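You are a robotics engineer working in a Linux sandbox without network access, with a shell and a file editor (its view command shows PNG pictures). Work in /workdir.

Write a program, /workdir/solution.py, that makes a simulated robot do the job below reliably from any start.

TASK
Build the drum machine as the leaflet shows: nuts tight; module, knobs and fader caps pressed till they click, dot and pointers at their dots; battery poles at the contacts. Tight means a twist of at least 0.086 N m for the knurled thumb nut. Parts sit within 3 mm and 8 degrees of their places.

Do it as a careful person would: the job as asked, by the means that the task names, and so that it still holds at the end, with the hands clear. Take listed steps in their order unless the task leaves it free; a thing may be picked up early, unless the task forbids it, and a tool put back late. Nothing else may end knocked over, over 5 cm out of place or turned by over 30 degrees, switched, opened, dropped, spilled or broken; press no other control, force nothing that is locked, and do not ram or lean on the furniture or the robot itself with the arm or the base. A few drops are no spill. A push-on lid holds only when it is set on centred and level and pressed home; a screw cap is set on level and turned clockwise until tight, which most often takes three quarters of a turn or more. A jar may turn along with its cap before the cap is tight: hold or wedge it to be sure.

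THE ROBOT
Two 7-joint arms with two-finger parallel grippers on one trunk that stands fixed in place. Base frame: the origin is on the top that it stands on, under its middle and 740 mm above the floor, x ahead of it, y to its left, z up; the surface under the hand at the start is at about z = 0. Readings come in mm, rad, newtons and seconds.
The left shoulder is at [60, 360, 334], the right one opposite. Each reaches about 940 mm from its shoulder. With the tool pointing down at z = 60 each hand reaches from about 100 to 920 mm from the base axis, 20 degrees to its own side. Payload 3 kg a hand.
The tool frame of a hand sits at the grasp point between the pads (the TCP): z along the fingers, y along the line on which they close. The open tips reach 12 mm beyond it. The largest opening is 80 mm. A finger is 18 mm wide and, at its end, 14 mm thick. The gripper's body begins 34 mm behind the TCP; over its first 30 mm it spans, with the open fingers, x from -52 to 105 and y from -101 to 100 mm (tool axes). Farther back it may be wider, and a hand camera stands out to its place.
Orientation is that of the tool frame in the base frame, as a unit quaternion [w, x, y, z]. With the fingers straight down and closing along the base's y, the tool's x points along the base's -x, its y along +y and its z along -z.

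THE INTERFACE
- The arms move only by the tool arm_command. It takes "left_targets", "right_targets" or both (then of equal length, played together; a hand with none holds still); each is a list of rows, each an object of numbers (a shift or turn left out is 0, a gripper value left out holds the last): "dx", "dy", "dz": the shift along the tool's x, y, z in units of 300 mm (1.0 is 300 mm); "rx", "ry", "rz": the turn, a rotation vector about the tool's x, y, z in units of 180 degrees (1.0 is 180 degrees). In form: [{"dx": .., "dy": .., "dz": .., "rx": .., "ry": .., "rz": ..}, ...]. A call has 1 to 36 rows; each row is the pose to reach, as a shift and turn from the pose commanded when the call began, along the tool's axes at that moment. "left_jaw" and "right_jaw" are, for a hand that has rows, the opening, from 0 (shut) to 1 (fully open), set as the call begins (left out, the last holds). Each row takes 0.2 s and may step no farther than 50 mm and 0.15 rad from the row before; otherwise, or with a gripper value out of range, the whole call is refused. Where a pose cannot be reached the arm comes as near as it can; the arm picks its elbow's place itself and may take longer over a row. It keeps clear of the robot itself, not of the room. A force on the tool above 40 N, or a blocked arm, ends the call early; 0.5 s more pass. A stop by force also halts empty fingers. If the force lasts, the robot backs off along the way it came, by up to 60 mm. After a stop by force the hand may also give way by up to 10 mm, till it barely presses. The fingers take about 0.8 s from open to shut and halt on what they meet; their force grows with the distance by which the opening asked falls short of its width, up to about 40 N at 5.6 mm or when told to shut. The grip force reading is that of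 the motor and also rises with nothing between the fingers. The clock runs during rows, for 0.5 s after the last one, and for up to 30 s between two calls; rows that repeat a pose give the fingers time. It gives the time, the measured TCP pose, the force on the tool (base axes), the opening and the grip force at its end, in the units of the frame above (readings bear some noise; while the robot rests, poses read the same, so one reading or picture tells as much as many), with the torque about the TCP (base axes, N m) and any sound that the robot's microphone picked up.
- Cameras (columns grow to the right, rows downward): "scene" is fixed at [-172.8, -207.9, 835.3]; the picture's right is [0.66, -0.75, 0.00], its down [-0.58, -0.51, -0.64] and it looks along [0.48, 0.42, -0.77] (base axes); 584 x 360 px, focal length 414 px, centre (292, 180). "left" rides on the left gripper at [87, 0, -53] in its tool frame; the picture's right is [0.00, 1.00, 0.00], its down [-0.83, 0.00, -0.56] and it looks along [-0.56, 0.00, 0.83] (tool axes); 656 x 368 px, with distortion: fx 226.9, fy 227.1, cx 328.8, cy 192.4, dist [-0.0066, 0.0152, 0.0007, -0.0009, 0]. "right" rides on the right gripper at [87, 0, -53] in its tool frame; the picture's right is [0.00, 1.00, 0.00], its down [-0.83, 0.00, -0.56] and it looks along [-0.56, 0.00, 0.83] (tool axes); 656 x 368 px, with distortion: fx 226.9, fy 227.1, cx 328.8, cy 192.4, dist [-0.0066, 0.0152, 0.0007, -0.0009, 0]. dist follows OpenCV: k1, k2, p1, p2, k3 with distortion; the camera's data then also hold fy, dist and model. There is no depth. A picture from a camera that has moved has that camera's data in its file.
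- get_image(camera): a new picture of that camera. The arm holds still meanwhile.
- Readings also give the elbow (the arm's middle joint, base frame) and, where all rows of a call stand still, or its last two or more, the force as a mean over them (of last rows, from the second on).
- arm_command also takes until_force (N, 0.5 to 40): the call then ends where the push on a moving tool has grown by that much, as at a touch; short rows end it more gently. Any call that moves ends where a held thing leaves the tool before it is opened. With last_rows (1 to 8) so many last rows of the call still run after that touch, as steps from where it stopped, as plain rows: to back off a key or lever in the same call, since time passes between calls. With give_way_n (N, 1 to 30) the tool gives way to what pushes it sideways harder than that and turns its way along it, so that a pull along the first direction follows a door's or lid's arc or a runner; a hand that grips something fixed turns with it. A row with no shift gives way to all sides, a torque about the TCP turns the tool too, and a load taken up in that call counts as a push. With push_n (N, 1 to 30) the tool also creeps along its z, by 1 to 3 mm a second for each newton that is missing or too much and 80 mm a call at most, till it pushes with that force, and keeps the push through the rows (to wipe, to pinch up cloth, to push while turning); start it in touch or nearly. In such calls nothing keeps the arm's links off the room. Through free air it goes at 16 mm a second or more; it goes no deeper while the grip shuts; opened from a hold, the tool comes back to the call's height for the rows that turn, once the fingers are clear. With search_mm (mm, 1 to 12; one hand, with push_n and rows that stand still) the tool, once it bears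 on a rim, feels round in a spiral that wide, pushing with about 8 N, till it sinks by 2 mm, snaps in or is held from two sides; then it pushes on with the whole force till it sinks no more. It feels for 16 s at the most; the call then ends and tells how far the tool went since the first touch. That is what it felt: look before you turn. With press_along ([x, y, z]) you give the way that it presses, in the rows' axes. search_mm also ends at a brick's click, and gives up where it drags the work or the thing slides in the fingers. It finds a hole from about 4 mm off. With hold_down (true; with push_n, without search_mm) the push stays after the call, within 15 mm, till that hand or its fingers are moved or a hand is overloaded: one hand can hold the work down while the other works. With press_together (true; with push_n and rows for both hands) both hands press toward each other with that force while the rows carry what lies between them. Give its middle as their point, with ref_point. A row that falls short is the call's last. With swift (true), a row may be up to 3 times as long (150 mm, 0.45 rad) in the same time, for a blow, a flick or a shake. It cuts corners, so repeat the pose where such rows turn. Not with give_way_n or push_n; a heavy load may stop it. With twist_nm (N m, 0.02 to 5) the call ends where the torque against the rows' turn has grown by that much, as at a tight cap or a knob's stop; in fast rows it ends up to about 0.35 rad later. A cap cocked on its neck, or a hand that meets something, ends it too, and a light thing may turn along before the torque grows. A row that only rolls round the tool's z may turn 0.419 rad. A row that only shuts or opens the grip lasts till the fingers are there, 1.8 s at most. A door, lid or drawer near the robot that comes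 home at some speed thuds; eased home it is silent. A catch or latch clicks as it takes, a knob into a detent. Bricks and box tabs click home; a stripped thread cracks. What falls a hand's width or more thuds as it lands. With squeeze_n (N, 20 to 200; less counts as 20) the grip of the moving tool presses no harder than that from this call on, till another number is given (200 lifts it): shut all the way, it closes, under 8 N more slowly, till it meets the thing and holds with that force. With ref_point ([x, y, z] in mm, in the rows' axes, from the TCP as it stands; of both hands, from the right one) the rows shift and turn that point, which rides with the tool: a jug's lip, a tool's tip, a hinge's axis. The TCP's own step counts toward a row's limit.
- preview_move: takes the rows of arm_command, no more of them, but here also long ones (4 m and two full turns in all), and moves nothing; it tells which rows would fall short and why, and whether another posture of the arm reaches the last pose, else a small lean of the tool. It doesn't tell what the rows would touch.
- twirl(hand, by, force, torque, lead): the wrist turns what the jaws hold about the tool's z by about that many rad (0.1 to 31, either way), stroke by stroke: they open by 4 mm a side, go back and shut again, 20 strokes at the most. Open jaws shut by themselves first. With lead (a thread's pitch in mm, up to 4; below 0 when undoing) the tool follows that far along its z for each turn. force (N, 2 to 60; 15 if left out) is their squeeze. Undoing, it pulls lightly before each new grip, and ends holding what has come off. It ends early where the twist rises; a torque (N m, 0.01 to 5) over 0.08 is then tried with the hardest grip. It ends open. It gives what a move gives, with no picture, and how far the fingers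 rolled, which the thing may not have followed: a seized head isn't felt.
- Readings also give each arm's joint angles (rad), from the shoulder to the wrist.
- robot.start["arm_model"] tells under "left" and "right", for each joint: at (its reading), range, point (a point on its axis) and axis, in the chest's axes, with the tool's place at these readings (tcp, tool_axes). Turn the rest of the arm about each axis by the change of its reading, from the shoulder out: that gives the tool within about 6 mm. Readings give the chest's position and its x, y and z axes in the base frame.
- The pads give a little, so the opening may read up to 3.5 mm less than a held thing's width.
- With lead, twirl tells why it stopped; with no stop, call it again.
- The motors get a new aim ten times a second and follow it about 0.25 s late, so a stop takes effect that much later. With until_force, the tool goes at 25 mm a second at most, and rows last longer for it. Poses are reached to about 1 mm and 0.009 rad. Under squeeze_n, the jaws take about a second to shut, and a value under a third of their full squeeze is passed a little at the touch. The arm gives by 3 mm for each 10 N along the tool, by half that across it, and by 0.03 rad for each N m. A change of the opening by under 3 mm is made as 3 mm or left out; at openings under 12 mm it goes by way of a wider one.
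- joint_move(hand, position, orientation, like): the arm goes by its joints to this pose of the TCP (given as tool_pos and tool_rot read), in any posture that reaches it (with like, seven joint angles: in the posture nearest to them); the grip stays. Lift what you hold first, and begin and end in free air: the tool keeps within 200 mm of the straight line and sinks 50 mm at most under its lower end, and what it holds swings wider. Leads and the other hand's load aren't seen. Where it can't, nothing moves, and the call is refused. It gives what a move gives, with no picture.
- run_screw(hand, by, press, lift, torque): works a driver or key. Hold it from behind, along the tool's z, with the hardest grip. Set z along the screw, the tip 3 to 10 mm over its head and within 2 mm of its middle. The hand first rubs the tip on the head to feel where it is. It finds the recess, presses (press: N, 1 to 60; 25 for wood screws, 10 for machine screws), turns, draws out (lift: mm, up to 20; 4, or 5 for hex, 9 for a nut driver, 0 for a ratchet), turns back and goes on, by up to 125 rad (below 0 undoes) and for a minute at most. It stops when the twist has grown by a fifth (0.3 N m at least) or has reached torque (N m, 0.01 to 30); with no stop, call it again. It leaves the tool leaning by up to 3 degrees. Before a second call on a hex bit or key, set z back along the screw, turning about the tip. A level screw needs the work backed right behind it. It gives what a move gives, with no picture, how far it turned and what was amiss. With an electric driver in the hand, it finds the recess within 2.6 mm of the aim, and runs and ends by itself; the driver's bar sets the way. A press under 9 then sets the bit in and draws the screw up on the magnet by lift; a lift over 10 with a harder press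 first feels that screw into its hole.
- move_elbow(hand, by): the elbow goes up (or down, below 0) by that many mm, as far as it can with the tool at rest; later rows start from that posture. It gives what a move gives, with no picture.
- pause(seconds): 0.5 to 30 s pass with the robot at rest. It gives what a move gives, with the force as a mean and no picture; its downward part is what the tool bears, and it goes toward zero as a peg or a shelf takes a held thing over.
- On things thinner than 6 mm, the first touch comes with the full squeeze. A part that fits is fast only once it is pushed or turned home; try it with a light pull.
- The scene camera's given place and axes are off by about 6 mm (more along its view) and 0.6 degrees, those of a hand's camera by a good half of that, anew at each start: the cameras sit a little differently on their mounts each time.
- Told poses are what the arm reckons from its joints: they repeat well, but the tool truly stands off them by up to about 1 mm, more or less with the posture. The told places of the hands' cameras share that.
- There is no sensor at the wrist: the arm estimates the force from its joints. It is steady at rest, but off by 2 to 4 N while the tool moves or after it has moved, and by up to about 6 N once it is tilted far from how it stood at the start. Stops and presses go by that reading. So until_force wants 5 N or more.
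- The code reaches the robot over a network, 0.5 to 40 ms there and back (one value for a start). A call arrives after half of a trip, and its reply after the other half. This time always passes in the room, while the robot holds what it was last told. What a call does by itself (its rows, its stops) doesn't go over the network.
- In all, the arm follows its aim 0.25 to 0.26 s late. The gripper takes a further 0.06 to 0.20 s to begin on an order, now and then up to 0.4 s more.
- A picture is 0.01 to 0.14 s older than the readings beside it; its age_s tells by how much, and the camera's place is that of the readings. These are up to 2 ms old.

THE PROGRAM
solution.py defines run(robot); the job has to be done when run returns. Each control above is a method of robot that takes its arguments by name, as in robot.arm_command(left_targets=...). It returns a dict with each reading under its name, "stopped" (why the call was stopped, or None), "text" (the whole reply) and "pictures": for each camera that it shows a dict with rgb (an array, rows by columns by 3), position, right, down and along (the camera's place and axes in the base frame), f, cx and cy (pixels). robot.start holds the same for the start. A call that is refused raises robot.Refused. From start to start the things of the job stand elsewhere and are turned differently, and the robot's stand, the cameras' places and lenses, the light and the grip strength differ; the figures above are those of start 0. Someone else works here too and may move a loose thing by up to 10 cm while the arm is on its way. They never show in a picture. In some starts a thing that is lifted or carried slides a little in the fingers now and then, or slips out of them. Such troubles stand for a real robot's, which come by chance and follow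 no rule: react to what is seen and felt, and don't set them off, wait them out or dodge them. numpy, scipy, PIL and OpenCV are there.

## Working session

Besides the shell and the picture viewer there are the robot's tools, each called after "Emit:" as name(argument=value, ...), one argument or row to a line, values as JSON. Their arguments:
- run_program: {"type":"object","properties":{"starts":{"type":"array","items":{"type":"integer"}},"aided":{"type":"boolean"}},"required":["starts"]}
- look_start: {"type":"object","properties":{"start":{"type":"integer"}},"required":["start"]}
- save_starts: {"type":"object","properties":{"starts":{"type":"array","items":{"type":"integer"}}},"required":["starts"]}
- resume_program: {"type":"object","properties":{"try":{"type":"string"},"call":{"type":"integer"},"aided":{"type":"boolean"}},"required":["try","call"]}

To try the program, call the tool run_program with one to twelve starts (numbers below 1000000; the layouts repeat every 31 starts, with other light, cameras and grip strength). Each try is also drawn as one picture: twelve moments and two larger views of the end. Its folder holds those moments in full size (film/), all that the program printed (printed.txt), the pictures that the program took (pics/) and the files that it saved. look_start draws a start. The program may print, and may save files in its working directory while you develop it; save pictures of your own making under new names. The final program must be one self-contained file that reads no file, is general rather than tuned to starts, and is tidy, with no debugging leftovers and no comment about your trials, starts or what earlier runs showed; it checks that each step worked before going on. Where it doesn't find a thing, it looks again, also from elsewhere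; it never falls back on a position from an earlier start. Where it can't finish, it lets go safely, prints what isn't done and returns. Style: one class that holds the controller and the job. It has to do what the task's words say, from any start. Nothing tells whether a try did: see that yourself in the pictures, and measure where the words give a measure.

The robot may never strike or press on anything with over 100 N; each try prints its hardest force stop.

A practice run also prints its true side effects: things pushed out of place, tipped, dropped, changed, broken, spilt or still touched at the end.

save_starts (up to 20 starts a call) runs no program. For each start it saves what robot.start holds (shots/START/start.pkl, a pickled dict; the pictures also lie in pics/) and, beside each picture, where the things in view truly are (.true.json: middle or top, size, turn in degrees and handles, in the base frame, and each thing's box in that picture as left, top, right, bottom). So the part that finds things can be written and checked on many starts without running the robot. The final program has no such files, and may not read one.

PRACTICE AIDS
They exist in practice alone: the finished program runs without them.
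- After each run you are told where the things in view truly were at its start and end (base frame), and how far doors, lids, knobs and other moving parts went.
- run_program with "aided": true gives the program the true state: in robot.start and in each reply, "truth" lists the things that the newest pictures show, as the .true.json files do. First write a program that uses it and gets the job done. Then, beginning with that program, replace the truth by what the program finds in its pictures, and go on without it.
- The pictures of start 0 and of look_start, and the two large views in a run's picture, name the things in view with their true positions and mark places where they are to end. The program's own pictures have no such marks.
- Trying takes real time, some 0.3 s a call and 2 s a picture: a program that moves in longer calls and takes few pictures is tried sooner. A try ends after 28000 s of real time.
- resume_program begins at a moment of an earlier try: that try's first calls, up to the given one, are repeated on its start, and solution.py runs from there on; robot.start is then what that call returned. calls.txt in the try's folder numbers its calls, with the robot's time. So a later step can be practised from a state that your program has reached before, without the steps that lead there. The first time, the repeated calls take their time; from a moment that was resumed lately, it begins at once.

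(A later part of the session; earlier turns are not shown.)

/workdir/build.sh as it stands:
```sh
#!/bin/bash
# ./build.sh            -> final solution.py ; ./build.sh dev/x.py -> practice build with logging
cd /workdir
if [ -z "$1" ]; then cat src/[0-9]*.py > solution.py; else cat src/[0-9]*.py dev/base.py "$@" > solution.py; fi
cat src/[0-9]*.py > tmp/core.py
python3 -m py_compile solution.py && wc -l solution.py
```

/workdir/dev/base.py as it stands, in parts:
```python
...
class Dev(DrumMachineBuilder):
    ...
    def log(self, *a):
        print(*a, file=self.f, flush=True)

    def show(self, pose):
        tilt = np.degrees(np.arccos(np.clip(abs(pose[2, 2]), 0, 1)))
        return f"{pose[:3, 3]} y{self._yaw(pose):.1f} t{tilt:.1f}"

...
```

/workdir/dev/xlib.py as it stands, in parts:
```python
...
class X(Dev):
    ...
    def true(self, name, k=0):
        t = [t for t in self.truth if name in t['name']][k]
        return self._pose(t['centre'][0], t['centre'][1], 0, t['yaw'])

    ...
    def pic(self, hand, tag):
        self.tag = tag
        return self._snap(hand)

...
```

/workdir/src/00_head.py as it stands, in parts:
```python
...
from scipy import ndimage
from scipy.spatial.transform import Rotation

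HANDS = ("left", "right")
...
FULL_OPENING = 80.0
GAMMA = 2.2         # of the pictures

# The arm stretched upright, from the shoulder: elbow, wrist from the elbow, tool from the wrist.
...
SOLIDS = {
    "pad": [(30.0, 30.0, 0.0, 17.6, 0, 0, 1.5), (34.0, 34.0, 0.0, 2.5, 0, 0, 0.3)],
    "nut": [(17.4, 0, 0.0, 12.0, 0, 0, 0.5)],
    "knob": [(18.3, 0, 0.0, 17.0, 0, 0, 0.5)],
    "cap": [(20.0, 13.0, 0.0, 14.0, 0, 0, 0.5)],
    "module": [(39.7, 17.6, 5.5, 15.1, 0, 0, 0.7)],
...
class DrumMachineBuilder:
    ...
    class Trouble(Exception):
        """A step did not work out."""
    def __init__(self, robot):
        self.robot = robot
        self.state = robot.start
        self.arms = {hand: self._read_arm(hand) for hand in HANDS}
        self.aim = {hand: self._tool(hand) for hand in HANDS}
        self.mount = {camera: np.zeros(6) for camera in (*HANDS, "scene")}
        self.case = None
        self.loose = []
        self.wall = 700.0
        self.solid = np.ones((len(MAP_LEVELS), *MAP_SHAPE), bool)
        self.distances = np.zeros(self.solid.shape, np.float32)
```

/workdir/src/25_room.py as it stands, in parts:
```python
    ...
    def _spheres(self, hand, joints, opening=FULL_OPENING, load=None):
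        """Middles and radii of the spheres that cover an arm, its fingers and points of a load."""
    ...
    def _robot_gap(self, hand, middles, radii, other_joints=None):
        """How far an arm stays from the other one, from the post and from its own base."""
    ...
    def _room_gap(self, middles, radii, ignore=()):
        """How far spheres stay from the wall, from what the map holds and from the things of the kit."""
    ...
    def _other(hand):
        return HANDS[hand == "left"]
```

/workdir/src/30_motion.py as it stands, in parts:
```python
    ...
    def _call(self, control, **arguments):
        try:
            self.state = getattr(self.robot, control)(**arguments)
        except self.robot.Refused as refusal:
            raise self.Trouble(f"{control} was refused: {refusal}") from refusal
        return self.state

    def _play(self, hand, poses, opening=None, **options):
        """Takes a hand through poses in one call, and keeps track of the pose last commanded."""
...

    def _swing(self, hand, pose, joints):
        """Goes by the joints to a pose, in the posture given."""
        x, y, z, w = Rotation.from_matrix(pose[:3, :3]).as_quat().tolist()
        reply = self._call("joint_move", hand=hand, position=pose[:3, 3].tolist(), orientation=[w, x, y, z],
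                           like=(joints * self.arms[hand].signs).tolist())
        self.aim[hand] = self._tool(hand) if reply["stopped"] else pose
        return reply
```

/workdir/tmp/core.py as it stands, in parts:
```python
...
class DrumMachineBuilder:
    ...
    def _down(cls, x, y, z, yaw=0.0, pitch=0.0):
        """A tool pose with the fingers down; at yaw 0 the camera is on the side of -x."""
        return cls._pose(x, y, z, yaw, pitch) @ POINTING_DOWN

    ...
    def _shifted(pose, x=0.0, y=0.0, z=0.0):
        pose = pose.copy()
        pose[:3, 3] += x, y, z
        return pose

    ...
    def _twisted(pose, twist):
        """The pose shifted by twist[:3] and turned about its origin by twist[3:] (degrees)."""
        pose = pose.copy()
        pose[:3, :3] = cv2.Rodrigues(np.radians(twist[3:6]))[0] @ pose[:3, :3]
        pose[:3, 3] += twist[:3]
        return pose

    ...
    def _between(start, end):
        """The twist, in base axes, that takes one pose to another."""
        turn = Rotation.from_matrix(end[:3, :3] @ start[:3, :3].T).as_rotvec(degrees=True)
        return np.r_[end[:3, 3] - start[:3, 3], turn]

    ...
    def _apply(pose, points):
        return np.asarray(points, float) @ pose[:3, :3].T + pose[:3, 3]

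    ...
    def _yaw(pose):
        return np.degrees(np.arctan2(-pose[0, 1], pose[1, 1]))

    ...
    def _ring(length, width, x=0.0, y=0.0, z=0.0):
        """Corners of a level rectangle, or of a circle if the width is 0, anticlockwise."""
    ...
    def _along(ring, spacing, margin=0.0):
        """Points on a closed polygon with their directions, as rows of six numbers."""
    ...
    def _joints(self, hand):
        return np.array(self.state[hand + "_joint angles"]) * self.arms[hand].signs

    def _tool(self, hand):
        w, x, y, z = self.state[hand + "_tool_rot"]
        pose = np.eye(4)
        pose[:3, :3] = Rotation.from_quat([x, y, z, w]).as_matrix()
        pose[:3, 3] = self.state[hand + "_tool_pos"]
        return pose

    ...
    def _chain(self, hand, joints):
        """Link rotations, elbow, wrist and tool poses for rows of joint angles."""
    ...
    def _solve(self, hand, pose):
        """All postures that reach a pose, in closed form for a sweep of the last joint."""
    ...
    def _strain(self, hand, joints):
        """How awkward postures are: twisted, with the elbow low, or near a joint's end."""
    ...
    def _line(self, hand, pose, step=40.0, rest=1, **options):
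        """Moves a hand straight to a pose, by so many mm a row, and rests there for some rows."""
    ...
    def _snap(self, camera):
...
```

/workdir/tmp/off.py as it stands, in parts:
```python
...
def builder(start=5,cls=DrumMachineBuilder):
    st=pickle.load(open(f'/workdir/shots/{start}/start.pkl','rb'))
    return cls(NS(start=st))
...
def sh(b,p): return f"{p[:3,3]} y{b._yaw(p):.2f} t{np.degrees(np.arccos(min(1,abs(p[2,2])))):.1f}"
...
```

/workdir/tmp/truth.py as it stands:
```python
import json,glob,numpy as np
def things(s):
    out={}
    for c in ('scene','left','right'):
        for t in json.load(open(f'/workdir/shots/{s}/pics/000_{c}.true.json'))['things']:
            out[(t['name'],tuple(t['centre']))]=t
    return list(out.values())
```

View /workdir/tmp/a.png

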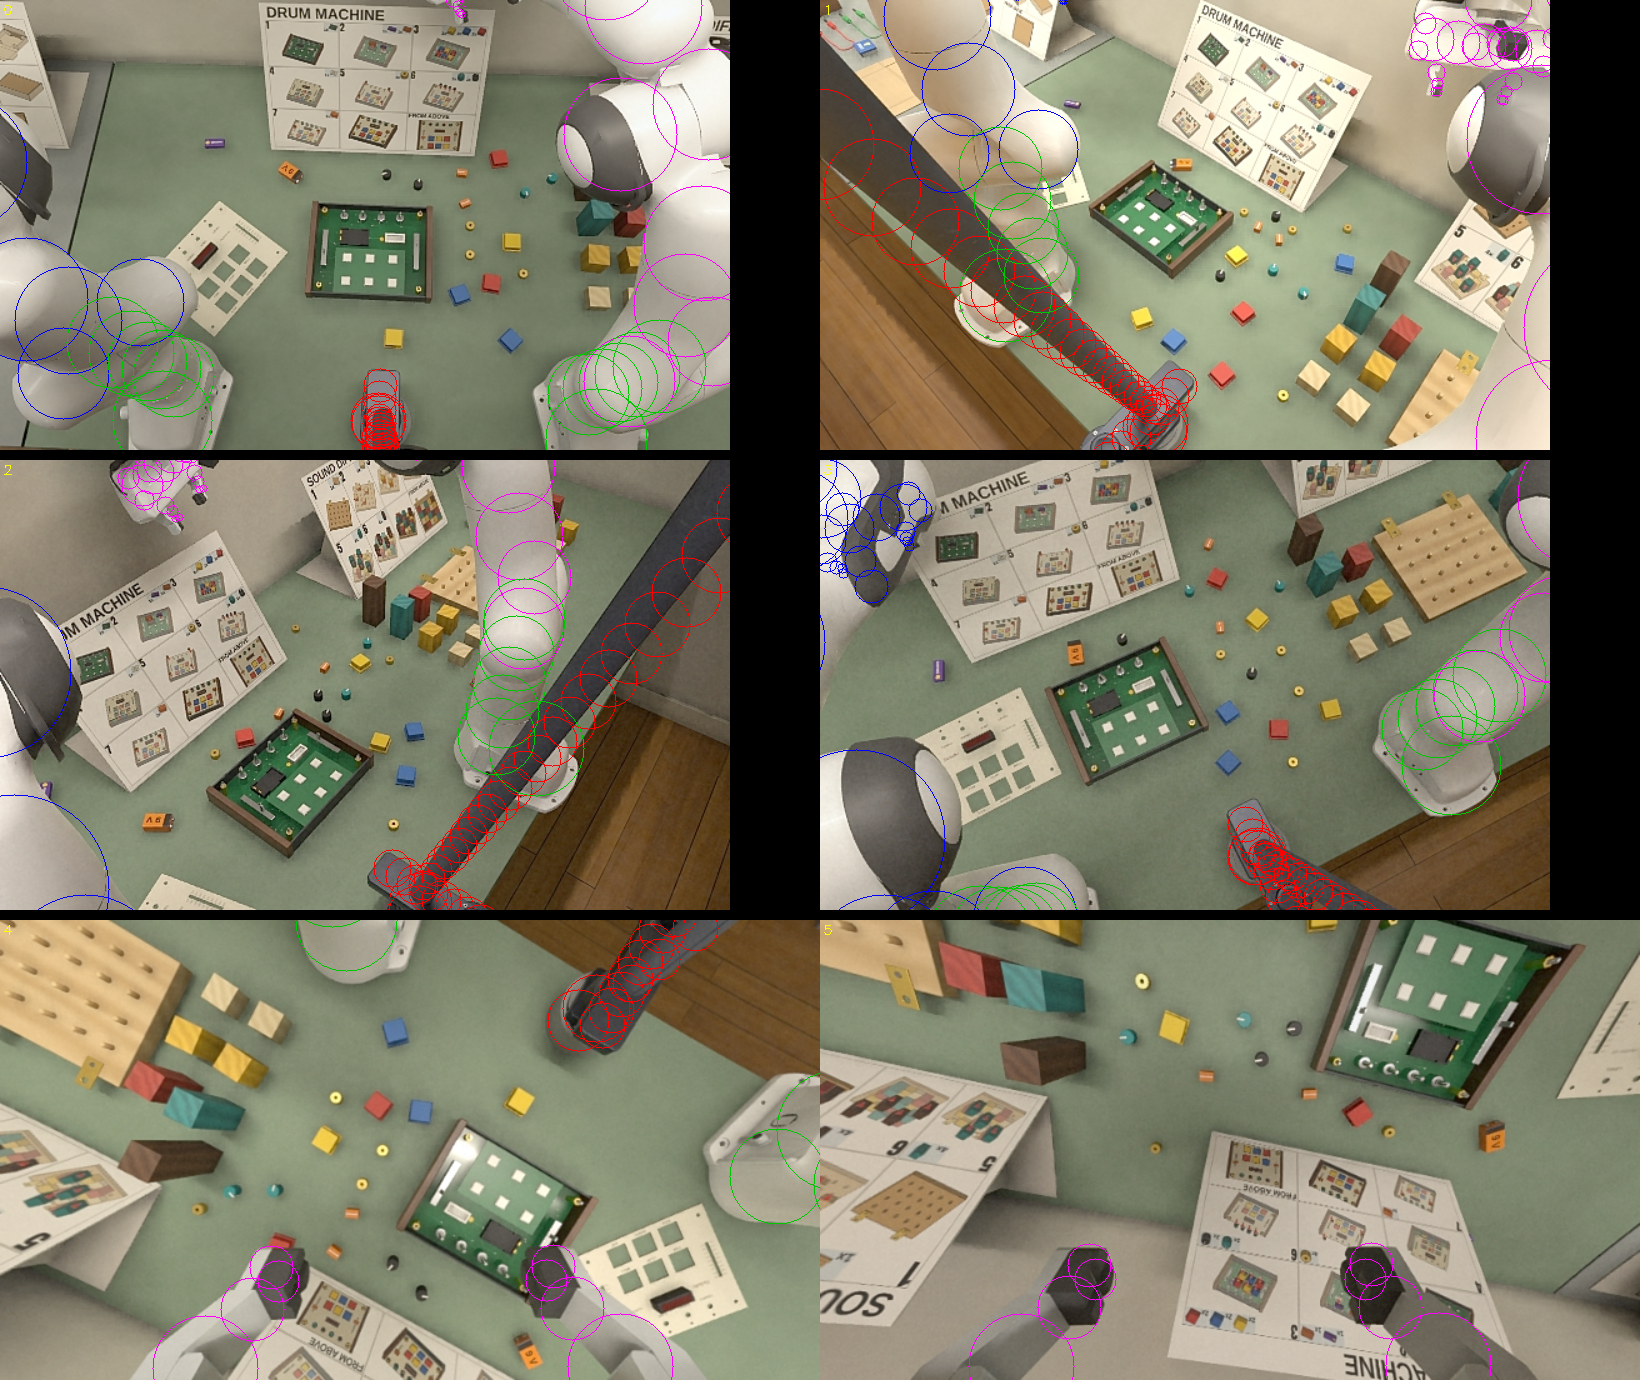

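```bash
cd /workdir
cat > src/35_travel.py <<'E'
    # ------------------------------------------------------------------ postures and routes

    def _reach(self, hand, poses, opening=FULL_OPENING, load=None, ignore=(), other_joints=None, near=None):
        """The best posture in which a hand can go straight through some poses, or None.

        It is given for the last pose, with a cost for strain, tight room and the way from near.
        """
        joints = self._solve(hand, poses[0])
        if not len(joints):
            return None
        joints = joints[np.argsort(self._strain(hand, joints))]
        joints = np.vstack([joints[:2], joints[2::4]])[:60]
        cost = np.zeros(len(joints))
        for index, pose in enumerate(poses):
            if index:
                options = self._solve(hand, pose)
                if not len(options):
                    return None
                apart = np.abs(joints[:, None] - options).sum(2)
                joints, cost = options[apart.argmin(1)], np.where(apart.min(1) < 1.3, cost, np.inf)
            middles, radii = self._spheres(hand, joints, opening, load)
            robot = self._robot_gap(hand, middles, radii, other_joints)
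            room = self._room_gap(middles, radii, ignore)
            cost += (self._strain(hand, joints) + 4 * np.maximum(1 - robot / (SWING_GAP + 20), 0) ** 2
                     + 3 * np.maximum(1 - room / 15, 0) ** 2) / len(poses)
            cost[(robot < ROBOT_GAP) | (room < ROOM_GAP)] = np.inf
            if not np.isfinite(cost).any():
                return None
        if near is not None:
            cost += 0.08 * np.abs(joints - near).sum(1)
        return SimpleNamespace(cost=cost.min(), joints=joints[cost.argmin()], pose=poses[-1], hand=hand)

    @staticmethod
    def _cheapest(options):
        return min((option for option in options if option), key=lambda option: option.cost, default=None)

    def _carried(self, hand):
        """The hand's opening, and points in its frame that outline what it holds."""
        held = self.held[hand]
        return self.state[hand + "_width"], held and self._outline(held.thing.kind, held.pose)

    def _outline(self, kind, pose):
        rings = [self._ring(length, width or length, x, y, foot) for length, width, foot, _, x, y, _ in SOLIDS[kind]]
        return self._apply(pose, np.vstack([self._along(ring, 25.0)[:, :3] for ring in rings] + rings))

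    def _leg(self, hand, start, end):
        """The least gaps, to the robot and to the room, on the straight way between two postures."""
        ends = self._chain(hand, [start, end]).tool[:, :3, 3]
        count = int(max(np.abs(end - start).max() / 0.07, np.linalg.norm(ends[1] - ends[0]) / 14, 1)) + 2
        joints = np.linspace(start, end, count)
        middles, radii = self._spheres(hand, joints, *self._carried(hand))
        floor = (middles[..., 2] - radii).min(1)
        tools = self._chain(hand, joints).tool
        astray = np.linalg.norm(tools[:, :3, 3] - np.linspace(*ends, count), axis=1).max()
        tame = astray < 150 and tools[:, 2, 3].min() > ends[:, 2].min() - 30 and tools[:, 2, 2].max() < -0.6
        return SimpleNamespace(robot=self._robot_gap(hand, middles, radii).min(), tame=tame, tools=tools,
                               room=min(self._room_gap(middles, radii).min(), floor.min() - 5))

    def _stopovers(self, hand, start, end):
        """Postures above and beside the straight way between two others."""
        shoulder = self.arms[hand].shoulder
        found = []
        for joints in np.linspace(start, end, 4):
            tool = self._chain(hand, joints).tool[0]
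            out = tool[:2, 3] - shoulder[:2]
            places = [tool[:2, 3], shoulder[:2] + 440 * out / np.linalg.norm(out)]
            for place in places:
                for height in (tool[2, 3] + 45, 160.0, 260.0, 400.0):
                    options = self._solve(hand, self._down(*place, height, self._yaw(tool)))
                    if len(options):
                        cost = np.abs(options - joints).sum(1) + 0.7 * self._strain(hand, options)
                        found.append(options[cost.argmin()])
        return found

    def _route(self, hand, goal):
        """The quickest chain of postures to a goal whose legs are all clear, as (posture, leg)."""
        start = self._joints(hand)
        ends = [self._leg(hand, joints, joints) for joints in (start, goal)]
        nodes = np.array([start, goal])
        legs = {}
        for detours in (False, True):
            if detours:
                nodes = np.vstack([nodes, *self._stopovers(hand, start, goal)])
            heights = self._chain(hand, nodes).tool[:, 2, 3]
            costs = 1.0 + np.abs(nodes[:, None] - nodes).max(2) + 0.003 * np.abs(heights[:, None] - heights)
            while True:
                before = shortest_path(costs, indices=0, return_predecessors=True)[1]
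                if before[1] < 0:
                    break
                chain = [1]
                while chain[0]:
                    chain.insert(0, before[chain[0]])
                pairs = list(zip(chain, chain[1:]))
                blocked = False
                for pair in pairs:
                    leg = legs[pair] = legs.get(pair) or self._leg(hand, *nodes[list(pair)])
                    tight = [ends[node] for node in pair if node < 2]
                    if (not leg.tame or leg.room < min([WAY_GAP] + [end.room - 1.5 for end in tight])
                            or leg.robot < min([ROBOT_GAP + 12] + [end.robot - 3 for end in tight])):
                        costs[pair], blocked = np.inf, True
                if not blocked:
                    return [(nodes[pair[1]], legs[pair]) for pair in pairs]
        raise self.Trouble(f"the {hand} hand has no clear way")

    def _travel(self, goal):
        """Takes a hand to a goal as _reach gives it: by the joints, or by rows close to the robot."""
        hand = goal.hand
        route = self._route(hand, goal.joints)
        for joints, leg in route:
            pose = goal.pose if joints is route[-1][0] else leg.tools[-1]
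            if leg.robot < SWING_GAP or not self._swing(hand, pose, joints):
                self._follow(hand, [*leg.tools[1:-1], pose])
            self._expect_at(hand, pose)

    def _follow(self, hand, poses):
        """Goes by rows along a dense trail of poses."""
        rows = [self.aim[hand]]
        for pose, after in zip(poses, poses[1:]):
            step = self._between(rows[-1], after)
            if np.linalg.norm(step[:3]) > 40 or np.linalg.norm(step[3:]) > 8:
                rows.append(pose)
        rows.append(poses[-1])
        rows = [self._twisted(start, self._between(start, end) * share) for start, end in zip(rows, rows[1:])
                for share in ((0.5, 1.0) if np.linalg.norm(self._between(start, end)[3:]) > 8 else (1.0,))]
        for first in range(0, len(rows), 18):
            if self._play(hand, rows[first:first + 18])["stopped"]:
                return

    def _expect_at(self, hand, pose):
        miss = self._between(self._tool(hand), pose)
        if self.state["stopped"] or np.linalg.norm(miss[:3]) > 6 or np.linalg.norm(miss[3:]) > 4:
            raise self.Trouble(f"the {hand} hand did not arrive: {self.state['stopped'] or 'it fell short'}")

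    def _rest_posture(self, hand, point):
        """A posture out of the way, that leans from a point and turns the shoulder's slim side to it."""
        arm = self.arms[hand]
        toward = np.arctan2(*(point[:2] - arm.shoulder[:2])[::-1])
        facing = arm.side * np.clip(arm.side * toward, -1.9, 0.3)
        turn, lean = (facing, -0.2) if arm.side * facing > -1.0 else (facing + arm.side * np.pi, 0.2)
        outward = arm.side * 1.75 - turn
        return np.array([turn, lean, outward, 2.0 - lean * np.cos(outward), 0.0, 1.14, 0.0])

    def _park(self, hand, point):
        joints = self._rest_posture(hand, point)
        if np.abs(joints - self._joints(hand)).max() > 0.15:
            self._travel(SimpleNamespace(hand=hand, joints=joints, pose=self._chain(hand, joints).tool[0]))

    def _look(self, hand, x, y, height=SURVEY_HEIGHT):
        """A picture from about straight above a point, or None if the camera cannot get there."""
        poses = [self._down(0, 0, 0, yaw, pitch) for yaw in range(0, 360, 30) for pitch in (30, 10)]
        poses = [self._shifted(pose, *([x, y, height] - pose[:3, :3] @ CAMERA)) for pose in poses]
        for pitched in (poses[::2], poses[1::2]):
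            goal = self._cheapest(self._reach(hand, [pose], *self._carried(hand), near=self._joints(hand))
                                  for pose in pitched)
            if goal:
                self._travel(goal)
                return self._snap(hand)
        return None

E
python3 - <<'E'
h=open('/workdir/src/00_head.py').read()
h=h.replace('''from scipy.spatial.transform''','''from scipy.sparse.csgraph import shortest_path
from scipy.spatial.transform''')
h=h.replace('''GAMMA = 2.2         # of the pictures
''','''CAMERA = np.array([87.0, 0.0, -53.0])
GAMMA = 2.2         # of the pictures
SURVEY_HEIGHT = 440.0

ROOM_GAP = 2.5      # least room to other things where a hand works
WAY_GAP = 15.0      # and on its way there
ROBOT_GAP = 10.0    # least room to the robot's own body
SWING_GAP = 45.0    # and what a move by the joints needs
''')
h=h.replace('''        self.case = None
''','''        self.held = dict.fromkeys(HANDS)
        self.case = None
''')
open('/workdir/src/00_head.py','w').write(h)
m=open('/workdir/src/30_motion.py').read()
m=m[:m.index('    def _swing')]+'''    def _swing(self, hand, pose, joints):
        """Goes by the joints to a pose, in the posture given; tells whether the robot took that on."""
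        x, y, z, w = Rotation.from_matrix(pose[:3, :3]).as_quat().tolist()
        try:
            reply = self._call("joint_move", hand=hand, position=pose[:3, 3].tolist(), orientation=[w, x, y, z],
                               like=(joints * self.arms[hand].signs).tolist())
        except self.Trouble:
            return False
        self.aim[hand] = self._tool(hand) if reply["stopped"] else pose
        return True

'''
open('/workdir/src/30_motion.py','w').write(m)
E
./build.sh; cd tmp; cat > t18.py <<'E'
from off import *
import time
b=builder(5)
for h in HANDS:
    for pt in ((300,30),(320,300),(50,200),(50,-250),(300,-400),(300,600)):
        q=b._rest_posture(h,np.array(pt,float)); T=b._chain(h,q).tool[0]; m,r=b._spheres(h,q)
        print(h,pt,q,sh(b,T),b._robot_gap(h,m,r,b._rest_posture(b._other(h),np.array(pt,float))),m[0,:,0].min(), np.abs(m[0,:,1]).max())
E
python3 t18.py
```

```text
728 solution.py
left (300, 30) [-0.94 -0.2   2.69  1.82  0.    1.14  0.  ] [-53.71 958.91 338.17] y100.72 t5.0 [250.56] -146.06697222426118 989.2372015561328
left (320, 300) [-0.23 -0.2   1.98  1.92  0.    1.14  0.  ] [-50.33 928.42 350.07] y100.69 t10.5 [236.62] -149.6161895234242 957.6227744329708
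left (50, 200) [1.51 0.2  0.24 1.81 0.   1.14 0.  ] [-46.49 964.45 336.4 ] y100.00 t2.7 [288.3] -129.8082868846836 996.41071318424
left (50, -250) [1.55 0.2  0.2  1.8  0.   1.14 0.  ] [-47.12 964.94 336.15] y100.05 t2.2 [285.47] -130.88720583039424 996.7875013457743
left (300, -400) [ 1.88  0.2  -0.13  1.8   0.    1.14  0.  ] [-51.18 964.86 335.87] y100.41 t1.4 [266.47] -138.79412917028753 995.9428352930172
left (300, 600) [ 0.3  -0.2   1.45  2.02  0.    1.14  0.  ] [-41.27 897.25 359.91] y100.13 t11.4 [249.28] -141.7028976755107 926.3709337790816
right (300, 30) [-2.12  0.2   0.37  1.81  0.    1.14  0.  ] [ -53.3  -960.84  337.4 ] y-100.66 t4.1 [253.96] -144.59614043054884 991.3413643197879
right (320, 300) [-1.95  0.2   0.2   1.8   0.    1.14  0.  ] [ -51.89 -964.07  336.15] y-100.49 t2.2 [262.71] -140.58419801053222 994.9788906553608
right (50, 200) [-1.55  0.2  -0.2   1.8   0.    1.14  0.  ] [ -47.1  -964.92  336.16] y-100.05 t2.2 [285.56] -130.85304865747688 996.7774469211226
right (50, -250) [-1.48  0.2  -0.27  1.81  0.    1.14  0.  ] [ -46.09 -964.09  336.58] y-99.97 t3.0 [290.04] -129.1428201393241 996.1176783194476
right (300, -400) [-0.17 -0.2  -1.58  2.    0.    1.14  0.  ] [ -43.83 -905.45  357.62] y-100.28 t11.5 [244.34] -144.31983257722098 934.5258069704206
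right (300, 600) [-1.82  0.2   0.07  1.8   0.    1.14  0.  ] [ -50.5  -965.34  335.72] y-100.34 t0.8 [269.9] -137.1425215848203 996.5644156727408
```

```bash
cd /workdir && python3 - <<'E'
s=open('src/35_travel.py').read()
a=s.index('        turn, lean = (facing'); b=s.index('    def _park')
s=s[:a]+'''        turn, lean = (facing, -0.12) if arm.side * facing > -1.2 else (facing + arm.side * np.pi, 0.12)
        outward = arm.side * 0.95 - turn
        return np.array([turn, lean, outward, 1.1, 0.0, 2.04 - lean * np.cos(outward), 0.0])

'''+s[b:]
s=s.replace('"""A posture out of the way, that leans from a point and turns the shoulder\'s slim side to it."""','"""A posture up and out of the way, with the shoulder\'s slim side turned to a point."""')
open('src/35_travel.py','w').write(s)
E
cat > src/50_survey.py <<'E'
    # ------------------------------------------------------------------ survey

    def _rise(self):
        """Takes both hands from where they start to a height that clears all that stands about."""
        for hand in HANDS:
            x, _, z = self.aim[hand][:3, 3]
            self._line(hand, self._shifted(self.aim[hand], x=min(0, 590 - x), z=max(0, 370 - z)), rest=0)

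E
cat > dev/e15.py <<'E'


class E(X):
    def main(self):
        self._rise()
        views = []
        for h, spots in (('right', ((200, -180), (450, -450), (660, -150))), ('left', ((660, 250), (450, 520), (200, 180)))):
            self._park(self._other(h), np.array([320., 80.]))
            for x, y in spots:
                self.tag = 'survey'; t = time.process_time()
                self._look(h, x, y); self.log('cpu', round(time.process_time() - t, 2))
        self.pic('scene', 'end')
        if abs(self.true('case')[1, 3] - 31) < 2:
            rng = np.random.default_rng(0); out = []
            h = 'left'
            self.distances[:] = 500
            for k in range(260):
                if k % 2: x, y = rng.uniform(0, 260), rng.uniform(-330, 130)
                else:
                    r, a = rng.uniform(130, 280), rng.uniform(-1.3, 1.0); x, y = 60 + r * np.cos(a), -360 + r * np.sin(a) + 100
                pose = self._down(x, y, rng.choice([20, 55, 120]), rng.uniform(-270, 30))
                qs = self._solve(h, pose)
                if not len(qs): continue
                q = qs[self._strain(h, qs).argmin()]
                g = self._robot_gap(h, *self._spheres(h, q))[0]
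                if not -35 < g < 70: continue
                tw = self._between(self.aim[h], pose).reshape(2, 3) @ self.aim[h][:3, :3] / [[300.], [180.]]
                r = self.robot.preview_move(**{h + '_targets': [dict(zip(("dx", "dy", "dz", "rx", "ry", "rz"), tw.ravel().tolist()))]})
                self.log('PV', round(g), self.show(pose), r['text'][-260:])
                out.append((pose, q, self._joints('right'), r['text']))
            pickle.dump(out, open('pv.pkl', 'wb'))


JOB = E
E
./build.sh dev/xlib.py dev/e15.py; cd tmp; python3 t18.py
```

```text
941 solution.py
left (300, 30) [-0.94 -0.12  1.89  1.1   0.    2.    0.  ] [316.46 787.21 673.48] y54.56 t6.5 [250.56] 9.858362773202309 842.8331434734048
left (320, 300) [-0.23 -0.12  1.18  1.1   0.    2.09  0.  ] [288.64 748.85 705.88] y54.28 t6.3 [236.62] 30.26987832904676 804.6913714822507
left (50, 200) [ 1.51  0.12 -0.56  1.1   0.    1.94  0.  ] [351.18 804.42 647.87] y54.62 t3.6 [288.3] -1.8792598659390904 857.721209706957
left (50, -250) [ 1.55  0.12 -0.6   1.1   0.    1.94  0.  ] [348.95 804.07 649.11] y54.62 t3.9 [285.47] -1.991670585036644 857.5661046935292
left (300, -400) [ 1.88  0.12 -0.93  1.1   0.    1.97  0.  ] [332.72 798.32 659.88] y54.63 t5.5 [266.47] 0.8778747616832163 853.0624992890421
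left (300, 600) [ 0.3  -0.12  0.65  1.1   0.    2.14  0.  ] [282.51 717.38 724.26] y54.23 t4.2 [249.28] 30.647168754220857 771.5748640765787
right (300, 30) [ 1.02 -0.12 -1.97  1.1   0.    1.99  0.  ] [ 320.26 -790.31  670.05] y-54.58 t6.3 [253.96] 7.197184364318282 845.7626285093767
right (320, 300) [ 1.2  -0.12 -2.15  1.1   0.    1.97  0.  ] [ 329.17 -796.36  662.62] y-54.62 t5.8 [262.71] 2.314679645340327 851.3275068712127
right (50, 200) [-1.55  0.12  0.6   1.1   0.    1.94  0.  ] [ 349.02 -804.08  649.07] y-54.62 t3.9 [285.56] -1.9901171594175722 857.5729280986982
right (50, -250) [-1.48  0.12  0.53  1.1   0.    1.94  0.  ] [ 352.53 -804.59  647.16] y-54.61 t3.5 [290.04] -1.745378800997642 857.7555183323025
right (300, -400) [-0.17 -0.12 -0.78  1.1   0.    2.12  0.  ] [ 282.64 -725.09  720.35] y-54.22 t4.9 [244.34] 29.552015606767213 779.8453006116379
right (300, 600) [-1.82  0.12  0.87  1.1   0.    1.96  0.  ] [ 335.84 -799.83  657.59] y-54.64 t5.2 [269.9] -0.14883500901058255 854.3660122360708
```

Emit:
run_program(
  starts=[0,5,8,17],
  aided=true,
)

```text
start 0: the program ran to its end; ended at 31 s after 20 calls; force stops 0; side effects: none; picture: runs/026_start0/film.png
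truly, at the start (base frame, mm): drum machine case middle [320.0, 281.0, 26.0], turned -90.0 degrees; square battery middle [466.0, 357.0, 9.0], turned -48.0 degrees; red drum pad middle [259.0, 19.0, 9.0], turned 81.0 degrees; blue drum pad middle [134.0, 75.0, 9.0], turned -90.0 degrees; yellow drum pad middle [350.0, 106.0, 9.0], turned -10.0 degrees; blue drum pad middle [478.0, -61.0, 9.0], turned 114.0 degrees; yellow drum pad middle [128.0, 146.0, 9.0], turned -118.0 degrees; red drum pad middle [143.0, -26.0, 9.0], turned 173.0 degrees; face plate middle [210.0, 562.0, 9.0], turned -28.0 degrees; sound module middle [442.0, 704.0, 8.0], turned 118.0 degrees; knurled thumb nut middle [478.0, 62.0, 6.0], turned -100.0 degrees; knurled thumb nut middle [181.0, -122.0, 6.0], turned 113.0 degrees; knurled thumb nut middle [558.0, -19.0, 6.0], turned -24.0 degrees; knurled thumb nut middle [450.0, 165.0, 6.0], turned 102.0 degrees; black pointer knob middle [485.0, 108.0, 9.0], turned -103.0 degrees; teal pointer knob middle [371.0, 33.0, 9.0], turned -67.0 degrees
truly, at the end (base frame, mm): drum machine case middle [320.0, 281.0, 26.0], turned -90.0 degrees; square battery middle [466.0, 357.0, 9.0], turned -48.0 degrees; red drum pad middle [259.0, 19.0, 9.0], turned 81.0 degrees; blue drum pad middle [134.0, 75.0, 9.0], turned -90.0 degrees; yellow drum pad middle [350.0, 106.0, 9.0], turned -10.0 degrees; blue drum pad middle [478.0, -61.0, 9.0], turned 114.0 degrees; yellow drum pad middle [128.0, 146.0, 9.0], turned -118.0 degrees; red drum pad middle [143.0, -26.0, 9.0], turned 173.0 degrees; face plate middle [210.0, 562.0, 9.0], turned -28.0 degrees; sound module middle [442.0, 704.0, 8.0], turned 118.0 degrees; knurled thumb nut middle [478.0, 62.0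, 6.0], turned -100.0 degrees; knurled thumb nut middle [181.0, -122.0, 6.0], turned 113.0 degrees; knurled thumb nut middle [558.0, -19.0, 6.0], turned -24.0 degrees; knurled thumb nut middle [450.0, 165.0, 6.0], turned 102.0 degrees; black pointer knob middle [485.0, 108.0, 9.0], turned -103.0 degrees; teal pointer knob middle [371.0, 33.0, 9.0], turned -67.0 degrees

start 5: the program ran to its end; ended at 36 s after 155 calls; force stops 0; side effects: none; picture: runs/026_start5/film.png
truly, at the start (base frame, mm): drum machine case middle [310.0, 31.0, 26.0], turned -90.0 degrees; square battery middle [477.0, 198.0, 9.0], turned 57.0 degrees; red drum pad middle [259.0, -200.0, 9.0], turned -8.0 degrees; blue drum pad middle [153.0, -231.0, 9.0], turned 45.0 degrees; yellow drum pad middle [148.0, -18.0, 9.0], turned 89.0 degrees; blue drum pad middle [235.0, -140.0, 9.0], turned 112.0 degrees; yellow drum pad middle [344.0, -243.0, 9.0], turned -2.0 degrees; red drum pad middle [527.0, -225.0, 9.0], turned 11.0 degrees; face plate middle [275.0, 324.0, 9.0], turned -35.0 degrees; sound module middle [539.0, 363.0, 8.0], turned -86.0 degrees; knurled thumb nut middle [315.0, -161.0, 6.0], turned 88.0 degrees; knurled thumb nut middle [536.0, -362.0, 6.0], turned 61.0 degrees; knurled thumb nut middle [281.0, -261.0, 6.0], turned 92.0 degrees; knurled thumb nut middle [375.0, -163.0, 6.0], turned 127.0 degrees; black pointer knob middle [481.0, 4.0, 9.0], turned 19.0 degrees; teal pointer knob middle [451.0, -274.0, 9.0], turned 102.0 degrees
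truly, at the end (base frame, mm): drum machine case middle [310.0, 31.0, 26.0], turned -90.0 degrees; square battery middle [477.0, 198.0, 9.0], turned 57.0 degrees; red drum pad middle [259.0, -200.0, 9.0], turned -8.0 degrees; blue drum pad middle [153.0, -231.0, 9.0], turned 45.0 degrees; yellow drum pad middle [148.0, -18.0, 9.0], turned 89.0 degrees; blue drum pad middle [235.0, -140.0, 9.0], turned 112.0 degrees; yellow drum pad middle [344.0, -243.0, 9.0], turned -2.0 degrees; red drum pad middle [527.0, -225.0, 9.0], turned 11.0 degrees; face plate middle [275.0, 324.0, 9.0], turned -35.0 degrees; sound module middle [539.0, 363.0, 8.0], turned -86.0 degrees; knurled thumb nut middle [315.0, -161.0, 6.0], turned 88.0 degrees; knurled thumb nut middle [536.0, -362.0, 6.0], turned 61.0 degrees; knurled thumb nut middle [281.0, -261.0, 6.0], turned 92.0 degrees; knurled thumb nut middle [375.0, -163.0, 6.0], turned 127.0 degrees; black pointer knob middle [481.0, 4.0, 9.0], turned 19.0 degrees; teal pointer knob middle [451.0, -274.0, 9.0], turned 102.0 degrees

start 8: the program ran to its end; ended at 34 s after 21 calls; force stops 0; side effects: none; picture: runs/026_start8/film.png
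truly, at the start (base frame, mm): drum machine case middle [314.0, -88.0, 26.0], turned -91.0 degrees; square battery middle [442.0, 108.0, 9.0], turned 35.0 degrees; blue drum pad middle [158.0, -216.0, 9.0], turned 27.0 degrees; yellow drum pad middle [239.0, -250.0, 9.0], turned 107.0 degrees; blue drum pad middle [202.0, -311.0, 9.0], turned -135.0 degrees; yellow drum pad middle [396.0, -403.0, 9.0], turned -99.0 degrees; red drum pad middle [453.0, -111.0, 9.0], turned -127.0 degrees; face plate middle [257.0, 243.0, 9.0], turned -75.0 degrees; sound module middle [649.0, 184.0, 8.0], turned 139.0 degrees; knurled thumb nut middle [471.0, -51.0, 6.0], turned -110.0 degrees; knurled thumb nut middle [351.0, -448.0, 6.0], turned 90.0 degrees; knurled thumb nut middle [120.0, -119.0, 6.0], turned 13.0 degrees; knurled thumb nut middle [581.0, -410.0, 6.0], turned 35.0 degrees; black pointer knob middle [362.0, -244.0, 9.0], turned -162.0 degrees; teal pointer knob middle [365.0, -312.0, 9.0], turned -176.0 degrees; black pointer knob middle [409.0, -277.0, 9.0], turned -159.0 degrees
truly, at the end (base frame, mm): drum machine case middle [314.0, -88.0, 26.0], turned -91.0 degrees; square battery middle [442.0, 108.0, 9.0], turned 35.0 degrees; blue drum pad middle [158.0, -216.0, 9.0], turned 27.0 degrees; yellow drum pad middle [239.0, -250.0, 9.0], turned 107.0 degrees; blue drum pad middle [202.0, -311.0, 9.0], turned -135.0 degrees; yellow drum pad middle [396.0, -403.0, 9.0], turned -99.0 degrees; red drum pad middle [453.0, -111.0, 9.0], turned -127.0 degrees; face plate middle [257.0, 243.0, 9.0], turned -75.0 degrees; sound module middle [649.0, 184.0, 8.0], turned 139.0 degrees; knurled thumb nut middle [471.0, -51.0, 6.0], turned -110.0 degrees; knurled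 thumb nut middle [351.0, -448.0, 6.0], turned 90.0 degrees; knurled thumb nut middle [120.0, -119.0, 6.0], turned 13.0 degrees; knurled thumb nut middle [581.0, -410.0, 6.0], turned 35.0 degrees; black pointer knob middle [362.0, -244.0, 9.0], turned -162.0 degrees; teal pointer knob middle [365.0, -312.0, 9.0], turned -176.0 degrees; black pointer knob middle [409.0, -277.0, 9.0], turned -159.0 degrees

start 17: the program ran to its end; ended at 36 s after 21 calls; force stops 0; side effects: none; picture: runs/026_start17/film.png
truly, at the start (base frame, mm): drum machine case middle [320.0, -115.0, 26.0], turned -90.0 degrees; square battery middle [451.0, -6.0, 9.0], turned 89.0 degrees; red drum pad middle [465.0, -166.0, 9.0], turned -101.0 degrees; blue drum pad middle [352.0, -389.0, 9.0], turned -117.0 degrees; yellow drum pad middle [483.0, -433.0, 9.0], turned 103.0 degrees; blue drum pad middle [361.0, -291.0, 9.0], turned -175.0 degrees; yellow drum pad middle [179.0, -125.0, 9.0], turned -151.0 degrees; red drum pad middle [401.0, -471.0, 9.0], turned 57.0 degrees; face plate middle [172.0, 176.0, 9.0], turned 106.0 degrees; sound module middle [335.0, 162.0, 8.0], turned 15.0 degrees; knurled thumb nut middle [493.0, -72.0, 6.0], turned -55.0 degrees; knurled thumb nut middle [286.0, -452.0, 6.0], turned -44.0 degrees; knurled thumb nut middle [343.0, -336.0, 6.0], turned 170.0 degrees; knurled thumb nut middle [488.0, -292.0, 6.0], turned -41.0 degrees; black pointer knob middle [417.0, -279.0, 9.0], turned -102.0 degrees; teal pointer knob middle [345.0, -444.0, 9.0], turned -74.0 degrees
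truly, at the end (base frame, mm): drum machine case middle [320.0, -115.0, 26.0], turned -90.0 degrees; square battery middle [451.0, -6.0, 9.0], turned 89.0 degrees; red drum pad middle [465.0, -166.0, 9.0], turned -101.0 degrees; blue drum pad middle [352.0, -389.0, 9.0], turned -117.0 degrees; yellow drum pad middle [483.0, -433.0, 9.0], turned 103.0 degrees; blue drum pad middle [361.0, -291.0, 9.0], turned -175.0 degrees; yellow drum pad middle [179.0, -125.0, 9.0], turned -151.0 degrees; red drum pad middle [401.0, -471.0, 9.0], turned 57.0 degrees; face plate middle [172.0, 176.0, 9.0], turned 106.0 degrees; sound module middle [335.0, 162.0, 8.0], turned 15.0 degrees; knurled thumb nut middle [493.0, -72.0, 6.0], turned -55.0 degrees; knurled thumb nut middle [286.0, -452.0, 6.0], turned -44.0 degrees; knurled thumb nut middle [343.0, -336.0, 6.0], turned 170.0 degrees; knurled thumb nut middle [488.0, -292.0, 6.0], turned -41.0 degrees; black pointer knob middle [417.0, -279.0, 9.0], turned -102.0 degrees; teal pointer knob middle [345.0, -444.0, 9.0], turned -74.0 degrees
```

```bash
cd /workdir && cut -c1-230 runs/026_start0/log.txt; grep PV runs/026_start5/log.txt | sort -k2 -n | awk '{printf "%s ", $2; if ($0 ~ /other arm/) print "ARM", $3,$4,$5,$6,$7; else if ($0 ~ /body/) print "BODY", $3,$4,$5,$6,$7; else if ($0 ~ /in reach/) print "ok"; else print "?", substr($0, length($0)-150)}' | paste -sd'|' | fold -w 220; tail -1 runs/026_start5/log.txt
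```

```text
  #1 arm_c l {'left_targets': 2} -> [391.8 475.4 370.2] y0.1 t0.1 F[-1.5, 0.7, 0.1] T[-0.19, -0.15, 0.01] w80.1 g0.1 q[ 0.34 -0.65 -0.    2.58 -0.    1.21  0.34] t1 r1.0  
  #2 arm_c r {'right_targets': 3} -> [521.4  55.4 370.3] y-0.0 t0.0 F[-0.5, 1.8, -1.1] T[-0.18, 0.0, 0.12] w80.1 g0.0 q[ 0.65  0.2   0.09  1.71 -0.02  1.23  0.74] t2 r0.9  
  #3 joint l {} -> [311.1 782.3 679.2] y54.5 t7.0 F[-1.2, 0.2, -0.8] T[-0.09, -0.16, -0.02] w80.1 g0.0 q[-0.81 -0.15  1.71  1.09  0.04  2.02 -0.03] t6 r3.0  
  #4 joint r {} -> [ 224.5 -137.6  351. ] y60.2 t29.9 F[1.3, 2.7, 1.2] T[-0.16, -0.13, 0.21] w80.1 g0.0 q[ 0.94 -0.51  0.03  2.49 -0.04  1.68 -0.09] t8 r2.1  
  #5 pic 0 right survey
cpu 0.06
  #6 joint r {} -> [ 499.1 -450.2  350.5] y-0.1 t29.9 F[-1.2, 1.4, 1.4] T[-0.14, -0.15, 0.26] w80.1 g0.1 q[-0.25  0.02  0.08  1.96 -0.08  1.68 -0.15] t10 r2.3  
  #7 pic 1 right survey
cpu 0.05
  #8 joint r {} -> [ 498.9 -380.9  375.3] y57.4 t0.3 F[0.0, -0.4, -0.5] T[0.14, -0.13, 0.04] w80.1 g0.1 q[-0.05 -0.36  0.    2.34  0.    1.16 -1.05] t12 r1.7  
  #9 joint r {} -> [ 611.  -149.7  350.9] y180.0 t29.9 F[0.0, 0.1, -0.6] T[-0.01, -0.08, 0.02] w80.1 g0.1 q[ 0.27 -0.07  0.1   2.27 -0.39  0.48 -2.46] t15 r2.8  
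  #10 pic 2 right survey
cpu 0.07
  #11 joint r {} -> [ 496.8 -416.3  399.9] y97.9 t0.2 F[0.2, 0.7, -0.1] T[0.08, 0.05, 0.23] w80.1 g0.0 q[ 0.53 -0.45 -0.57  2.28 -0.25  1.26 -1.62] t17 r1.6  
  #12 joint r {} -> [ 320.6 -791.2  669.6] y-54.6 t6.5 F[-1.0, 0.6, -0.7] T[0.12, -0.02, 0.09] w80.1 g0.0 q[ 0.96 -0.15 -1.87  1.1  -0.03  1.99  0.02] t20 r2.4  
  #13 joint l {} -> [489.  456.5 399.8] y-100.0 t0.1 F[-0.7, 0.5, -0.1] T[-0.1, 0.06, 0.05] w80.1 g0.0 q[-0.37 -0.43  0.52  2.28  0.22  1.25  1.78] t23 r3.4  
  #14 joint l {} -> [611.2 249.6 351.2] y-179.9 t30.0 F[-0.8, 0.1, -0.1] T[-0.27, 0.05, -0.06] w80.1 g0.0 q[-0.21 -0.16  0.01  2.39  0.25  0.41  2.74] t25 r1.8  
  #15 pic 3 left survey
cpu 0.1
  #16 joint l {} -> [407.5 496.  350.8] y-150.2 t30.3 F[0.0, -0.6, -1.3] T[0.05, 0.17, -0.06] w80.1 g0.0 q[ 0.38 -0.84 -0.02  2.93  0.12  0.53  2.9 ] t27 r1.5  
  #17 pic 4 left survey
cpu 0.05
  #18 joint l {} -> [224.6 137.7 350.7] y-60.0 t29.8 F[-1.0, 2.2, 1.9] T[-0.32, 0.22, 0.11] w80.1 g0.1 q[-0.95 -0.51 -0.01  2.49  0.04  1.68  0.08] t31 r4.1  
  #19 pic 5 left survey
cpu 0.05
  #20 pic 6 scene end
real time 37 cpu 1 calls 20
-31 BODY [ 123.73 -261.36 20. ]|-29 BODY [ 3.1 97.76 20. ]|-28 BODY [ 59.58 -10.16 55. ]|-26 BODY [ 189.47 -284.78 20. ]|-25 BODY [ 29.97 -22.17 120. ]|-24 BODY [ 35.13 1.88 120. ]|-21 BODY [ 83.84 -258.79 120. ]|-21 BOD
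Y [ 93.85 -64.62 20. ]|-20 BODY [ 187.19 -400.49 55. ]|-20 BODY [ 188.61 -318.54 20. ]|-20 BODY [ 209.16 -362.62 20. ]|-19 ARM [ 190.98 -417.88 120. ]|-19 BODY [92.47 90.95 20. ] y-44.5|-18 ARM [ 146.67 -242.02 120. ]|-1
8 BODY [ 59.06 -43.33 55. ]|-18 ok|-14 ARM [ 202.48 -423.34 120. ]|-13 BODY [ 75.71 -87.17 20. ]|-12 ARM [ 196.4 -391.12 55. ]|-11 BODY [ 19.17 -110.96 20. ]|-11 ARM [ 150.48 -239.27 120. ]|-11 BODY [ 189.92 -359.13 55. 
]|-11 ok|-10 ARM [ 181.01 -335.36 120. ]|-10 BODY [ 185.59 -372.67 20. ]|-10 ok|-9 ARM [ 80.3 -205.88 120. ]|-8 BODY [ 105.18 -238.68 20. ]|-8 ARM [ 200.79 -401.57 55. ]|-7 ? ll short: row 1 (row 1: joint 2, 7 at its end
 (1 is at the shoulder); short by 46.0 mm and 0.384 rad; another posture of the arm reaches the last pose)|-7 BODY [ 18.79 -100.01 55. ]|-4 BODY [ 1.27 -181.46 120. ]|-4 ok|-3 ARM [ 203.77 -322.05 120. ]|-3 BODY [ 208.83
 -311.31 55. ]|-3 ?  fall short: row 1 (row 1: joint 4 at its end (1 is at the shoulder); short by 73.0 mm and 0.175 rad; another posture of the arm reaches the last pose)|-2 ok|-2 ok|-2 ok|-1 ARM [ 39.9 -226.2 120. ]|0 
BODY [ 221.62 -324.23 55. ]|4 BODY [ 230.86 -364.86 55. ]|5 BODY [ 129.74 -238.54 120. ]|5 ARM [ 229.81 -424.29 120. ]|6 BODY [ 123.03 -230.4 20. ]|6 ok|7 BODY [ 83.12 -243.75 120. ]|7 ARM [ 211.32 -429.07 55. ]|7 ARM [ 
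232.14 -387.26 55. ]|8 BODY [ 96.78 -232.76 55. ]|8 BODY [ 146.18 -210.92 55. ]|8 ok|9 ok|9 ?  fall short: row 1 (row 1: joint 7 at its end (1 is at the shoulder); short by 17.0 mm and 0.175 rad; another posture of the a
rm reaches the last pose)|10 ok|11 BODY [ 22.82 -148.26 20. ]|11 BODY [ 213.57 -292.25 20. ]|12 BODY [ 163.44 -214.38 55. ]|12 ok|13 ok|14 ok|15 ok|16 BODY [ 228.16 -290.07 55. ]|16 ARM [ 235.45 -401.73 20. ]|17 ARM [ 20
8.89 -407.01 20. ]|18 ok|18 ok|19 BODY [ 231.15 -295.26 20. ]|19 ok|20 ok|23 ARM [ 233.49 -399.21 55. ]|23 ok|23 ok|24 ok|24 ARM [ 237.53 -384.87 120. ]|25 ok|26 ok|26 ok|29 ok|29 ?  fall short: row 1 (row 1: joint 4 at 
its end (1 is at the shoulder); short by 69.0 mm and 0.332 rad; another posture of the arm reaches the last pose)|29 ok|30 ? ll short: row 1 (row 1: joint 2, 4 at its end (1 is at the shoulder); short by 34.0 mm and 0.19
2 rad; another posture of the arm reaches the last pose)|31 ok|31 BODY [ 206.81 -223.89 20. ]|34 ok|35 ok|36 ok|36 ok|36 ok|37 ok|37 BODY [ 262.53 -318.6 20. ]|37 ok|38 ok|38 ok|38 ok|38 ok|39 ok|39 ok|40 ok|42 ok|43 ok|
44 ok|45 ok|47 BODY [ 257.3 -286.36 120. ]|47 ok|47 ok|47 ok|48 ok|48 ok|48 ok|48 ok|52 ok|53 ok|53 ok|53 ok|53 ok|53 ok|54 ok|55 ok|55 ok|56 ok|57 BODY [ 77.93 -135.56 120. ]|58 ok|59 ok|59 ok|60 ok|62 ok|64 ok|65 ok|65
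 ok|65 ok|66 ok|66 ok|67 BODY [190.32 -47.39 120. ] y98.5|68 ok
real time 83 cpu 1 calls 20
```

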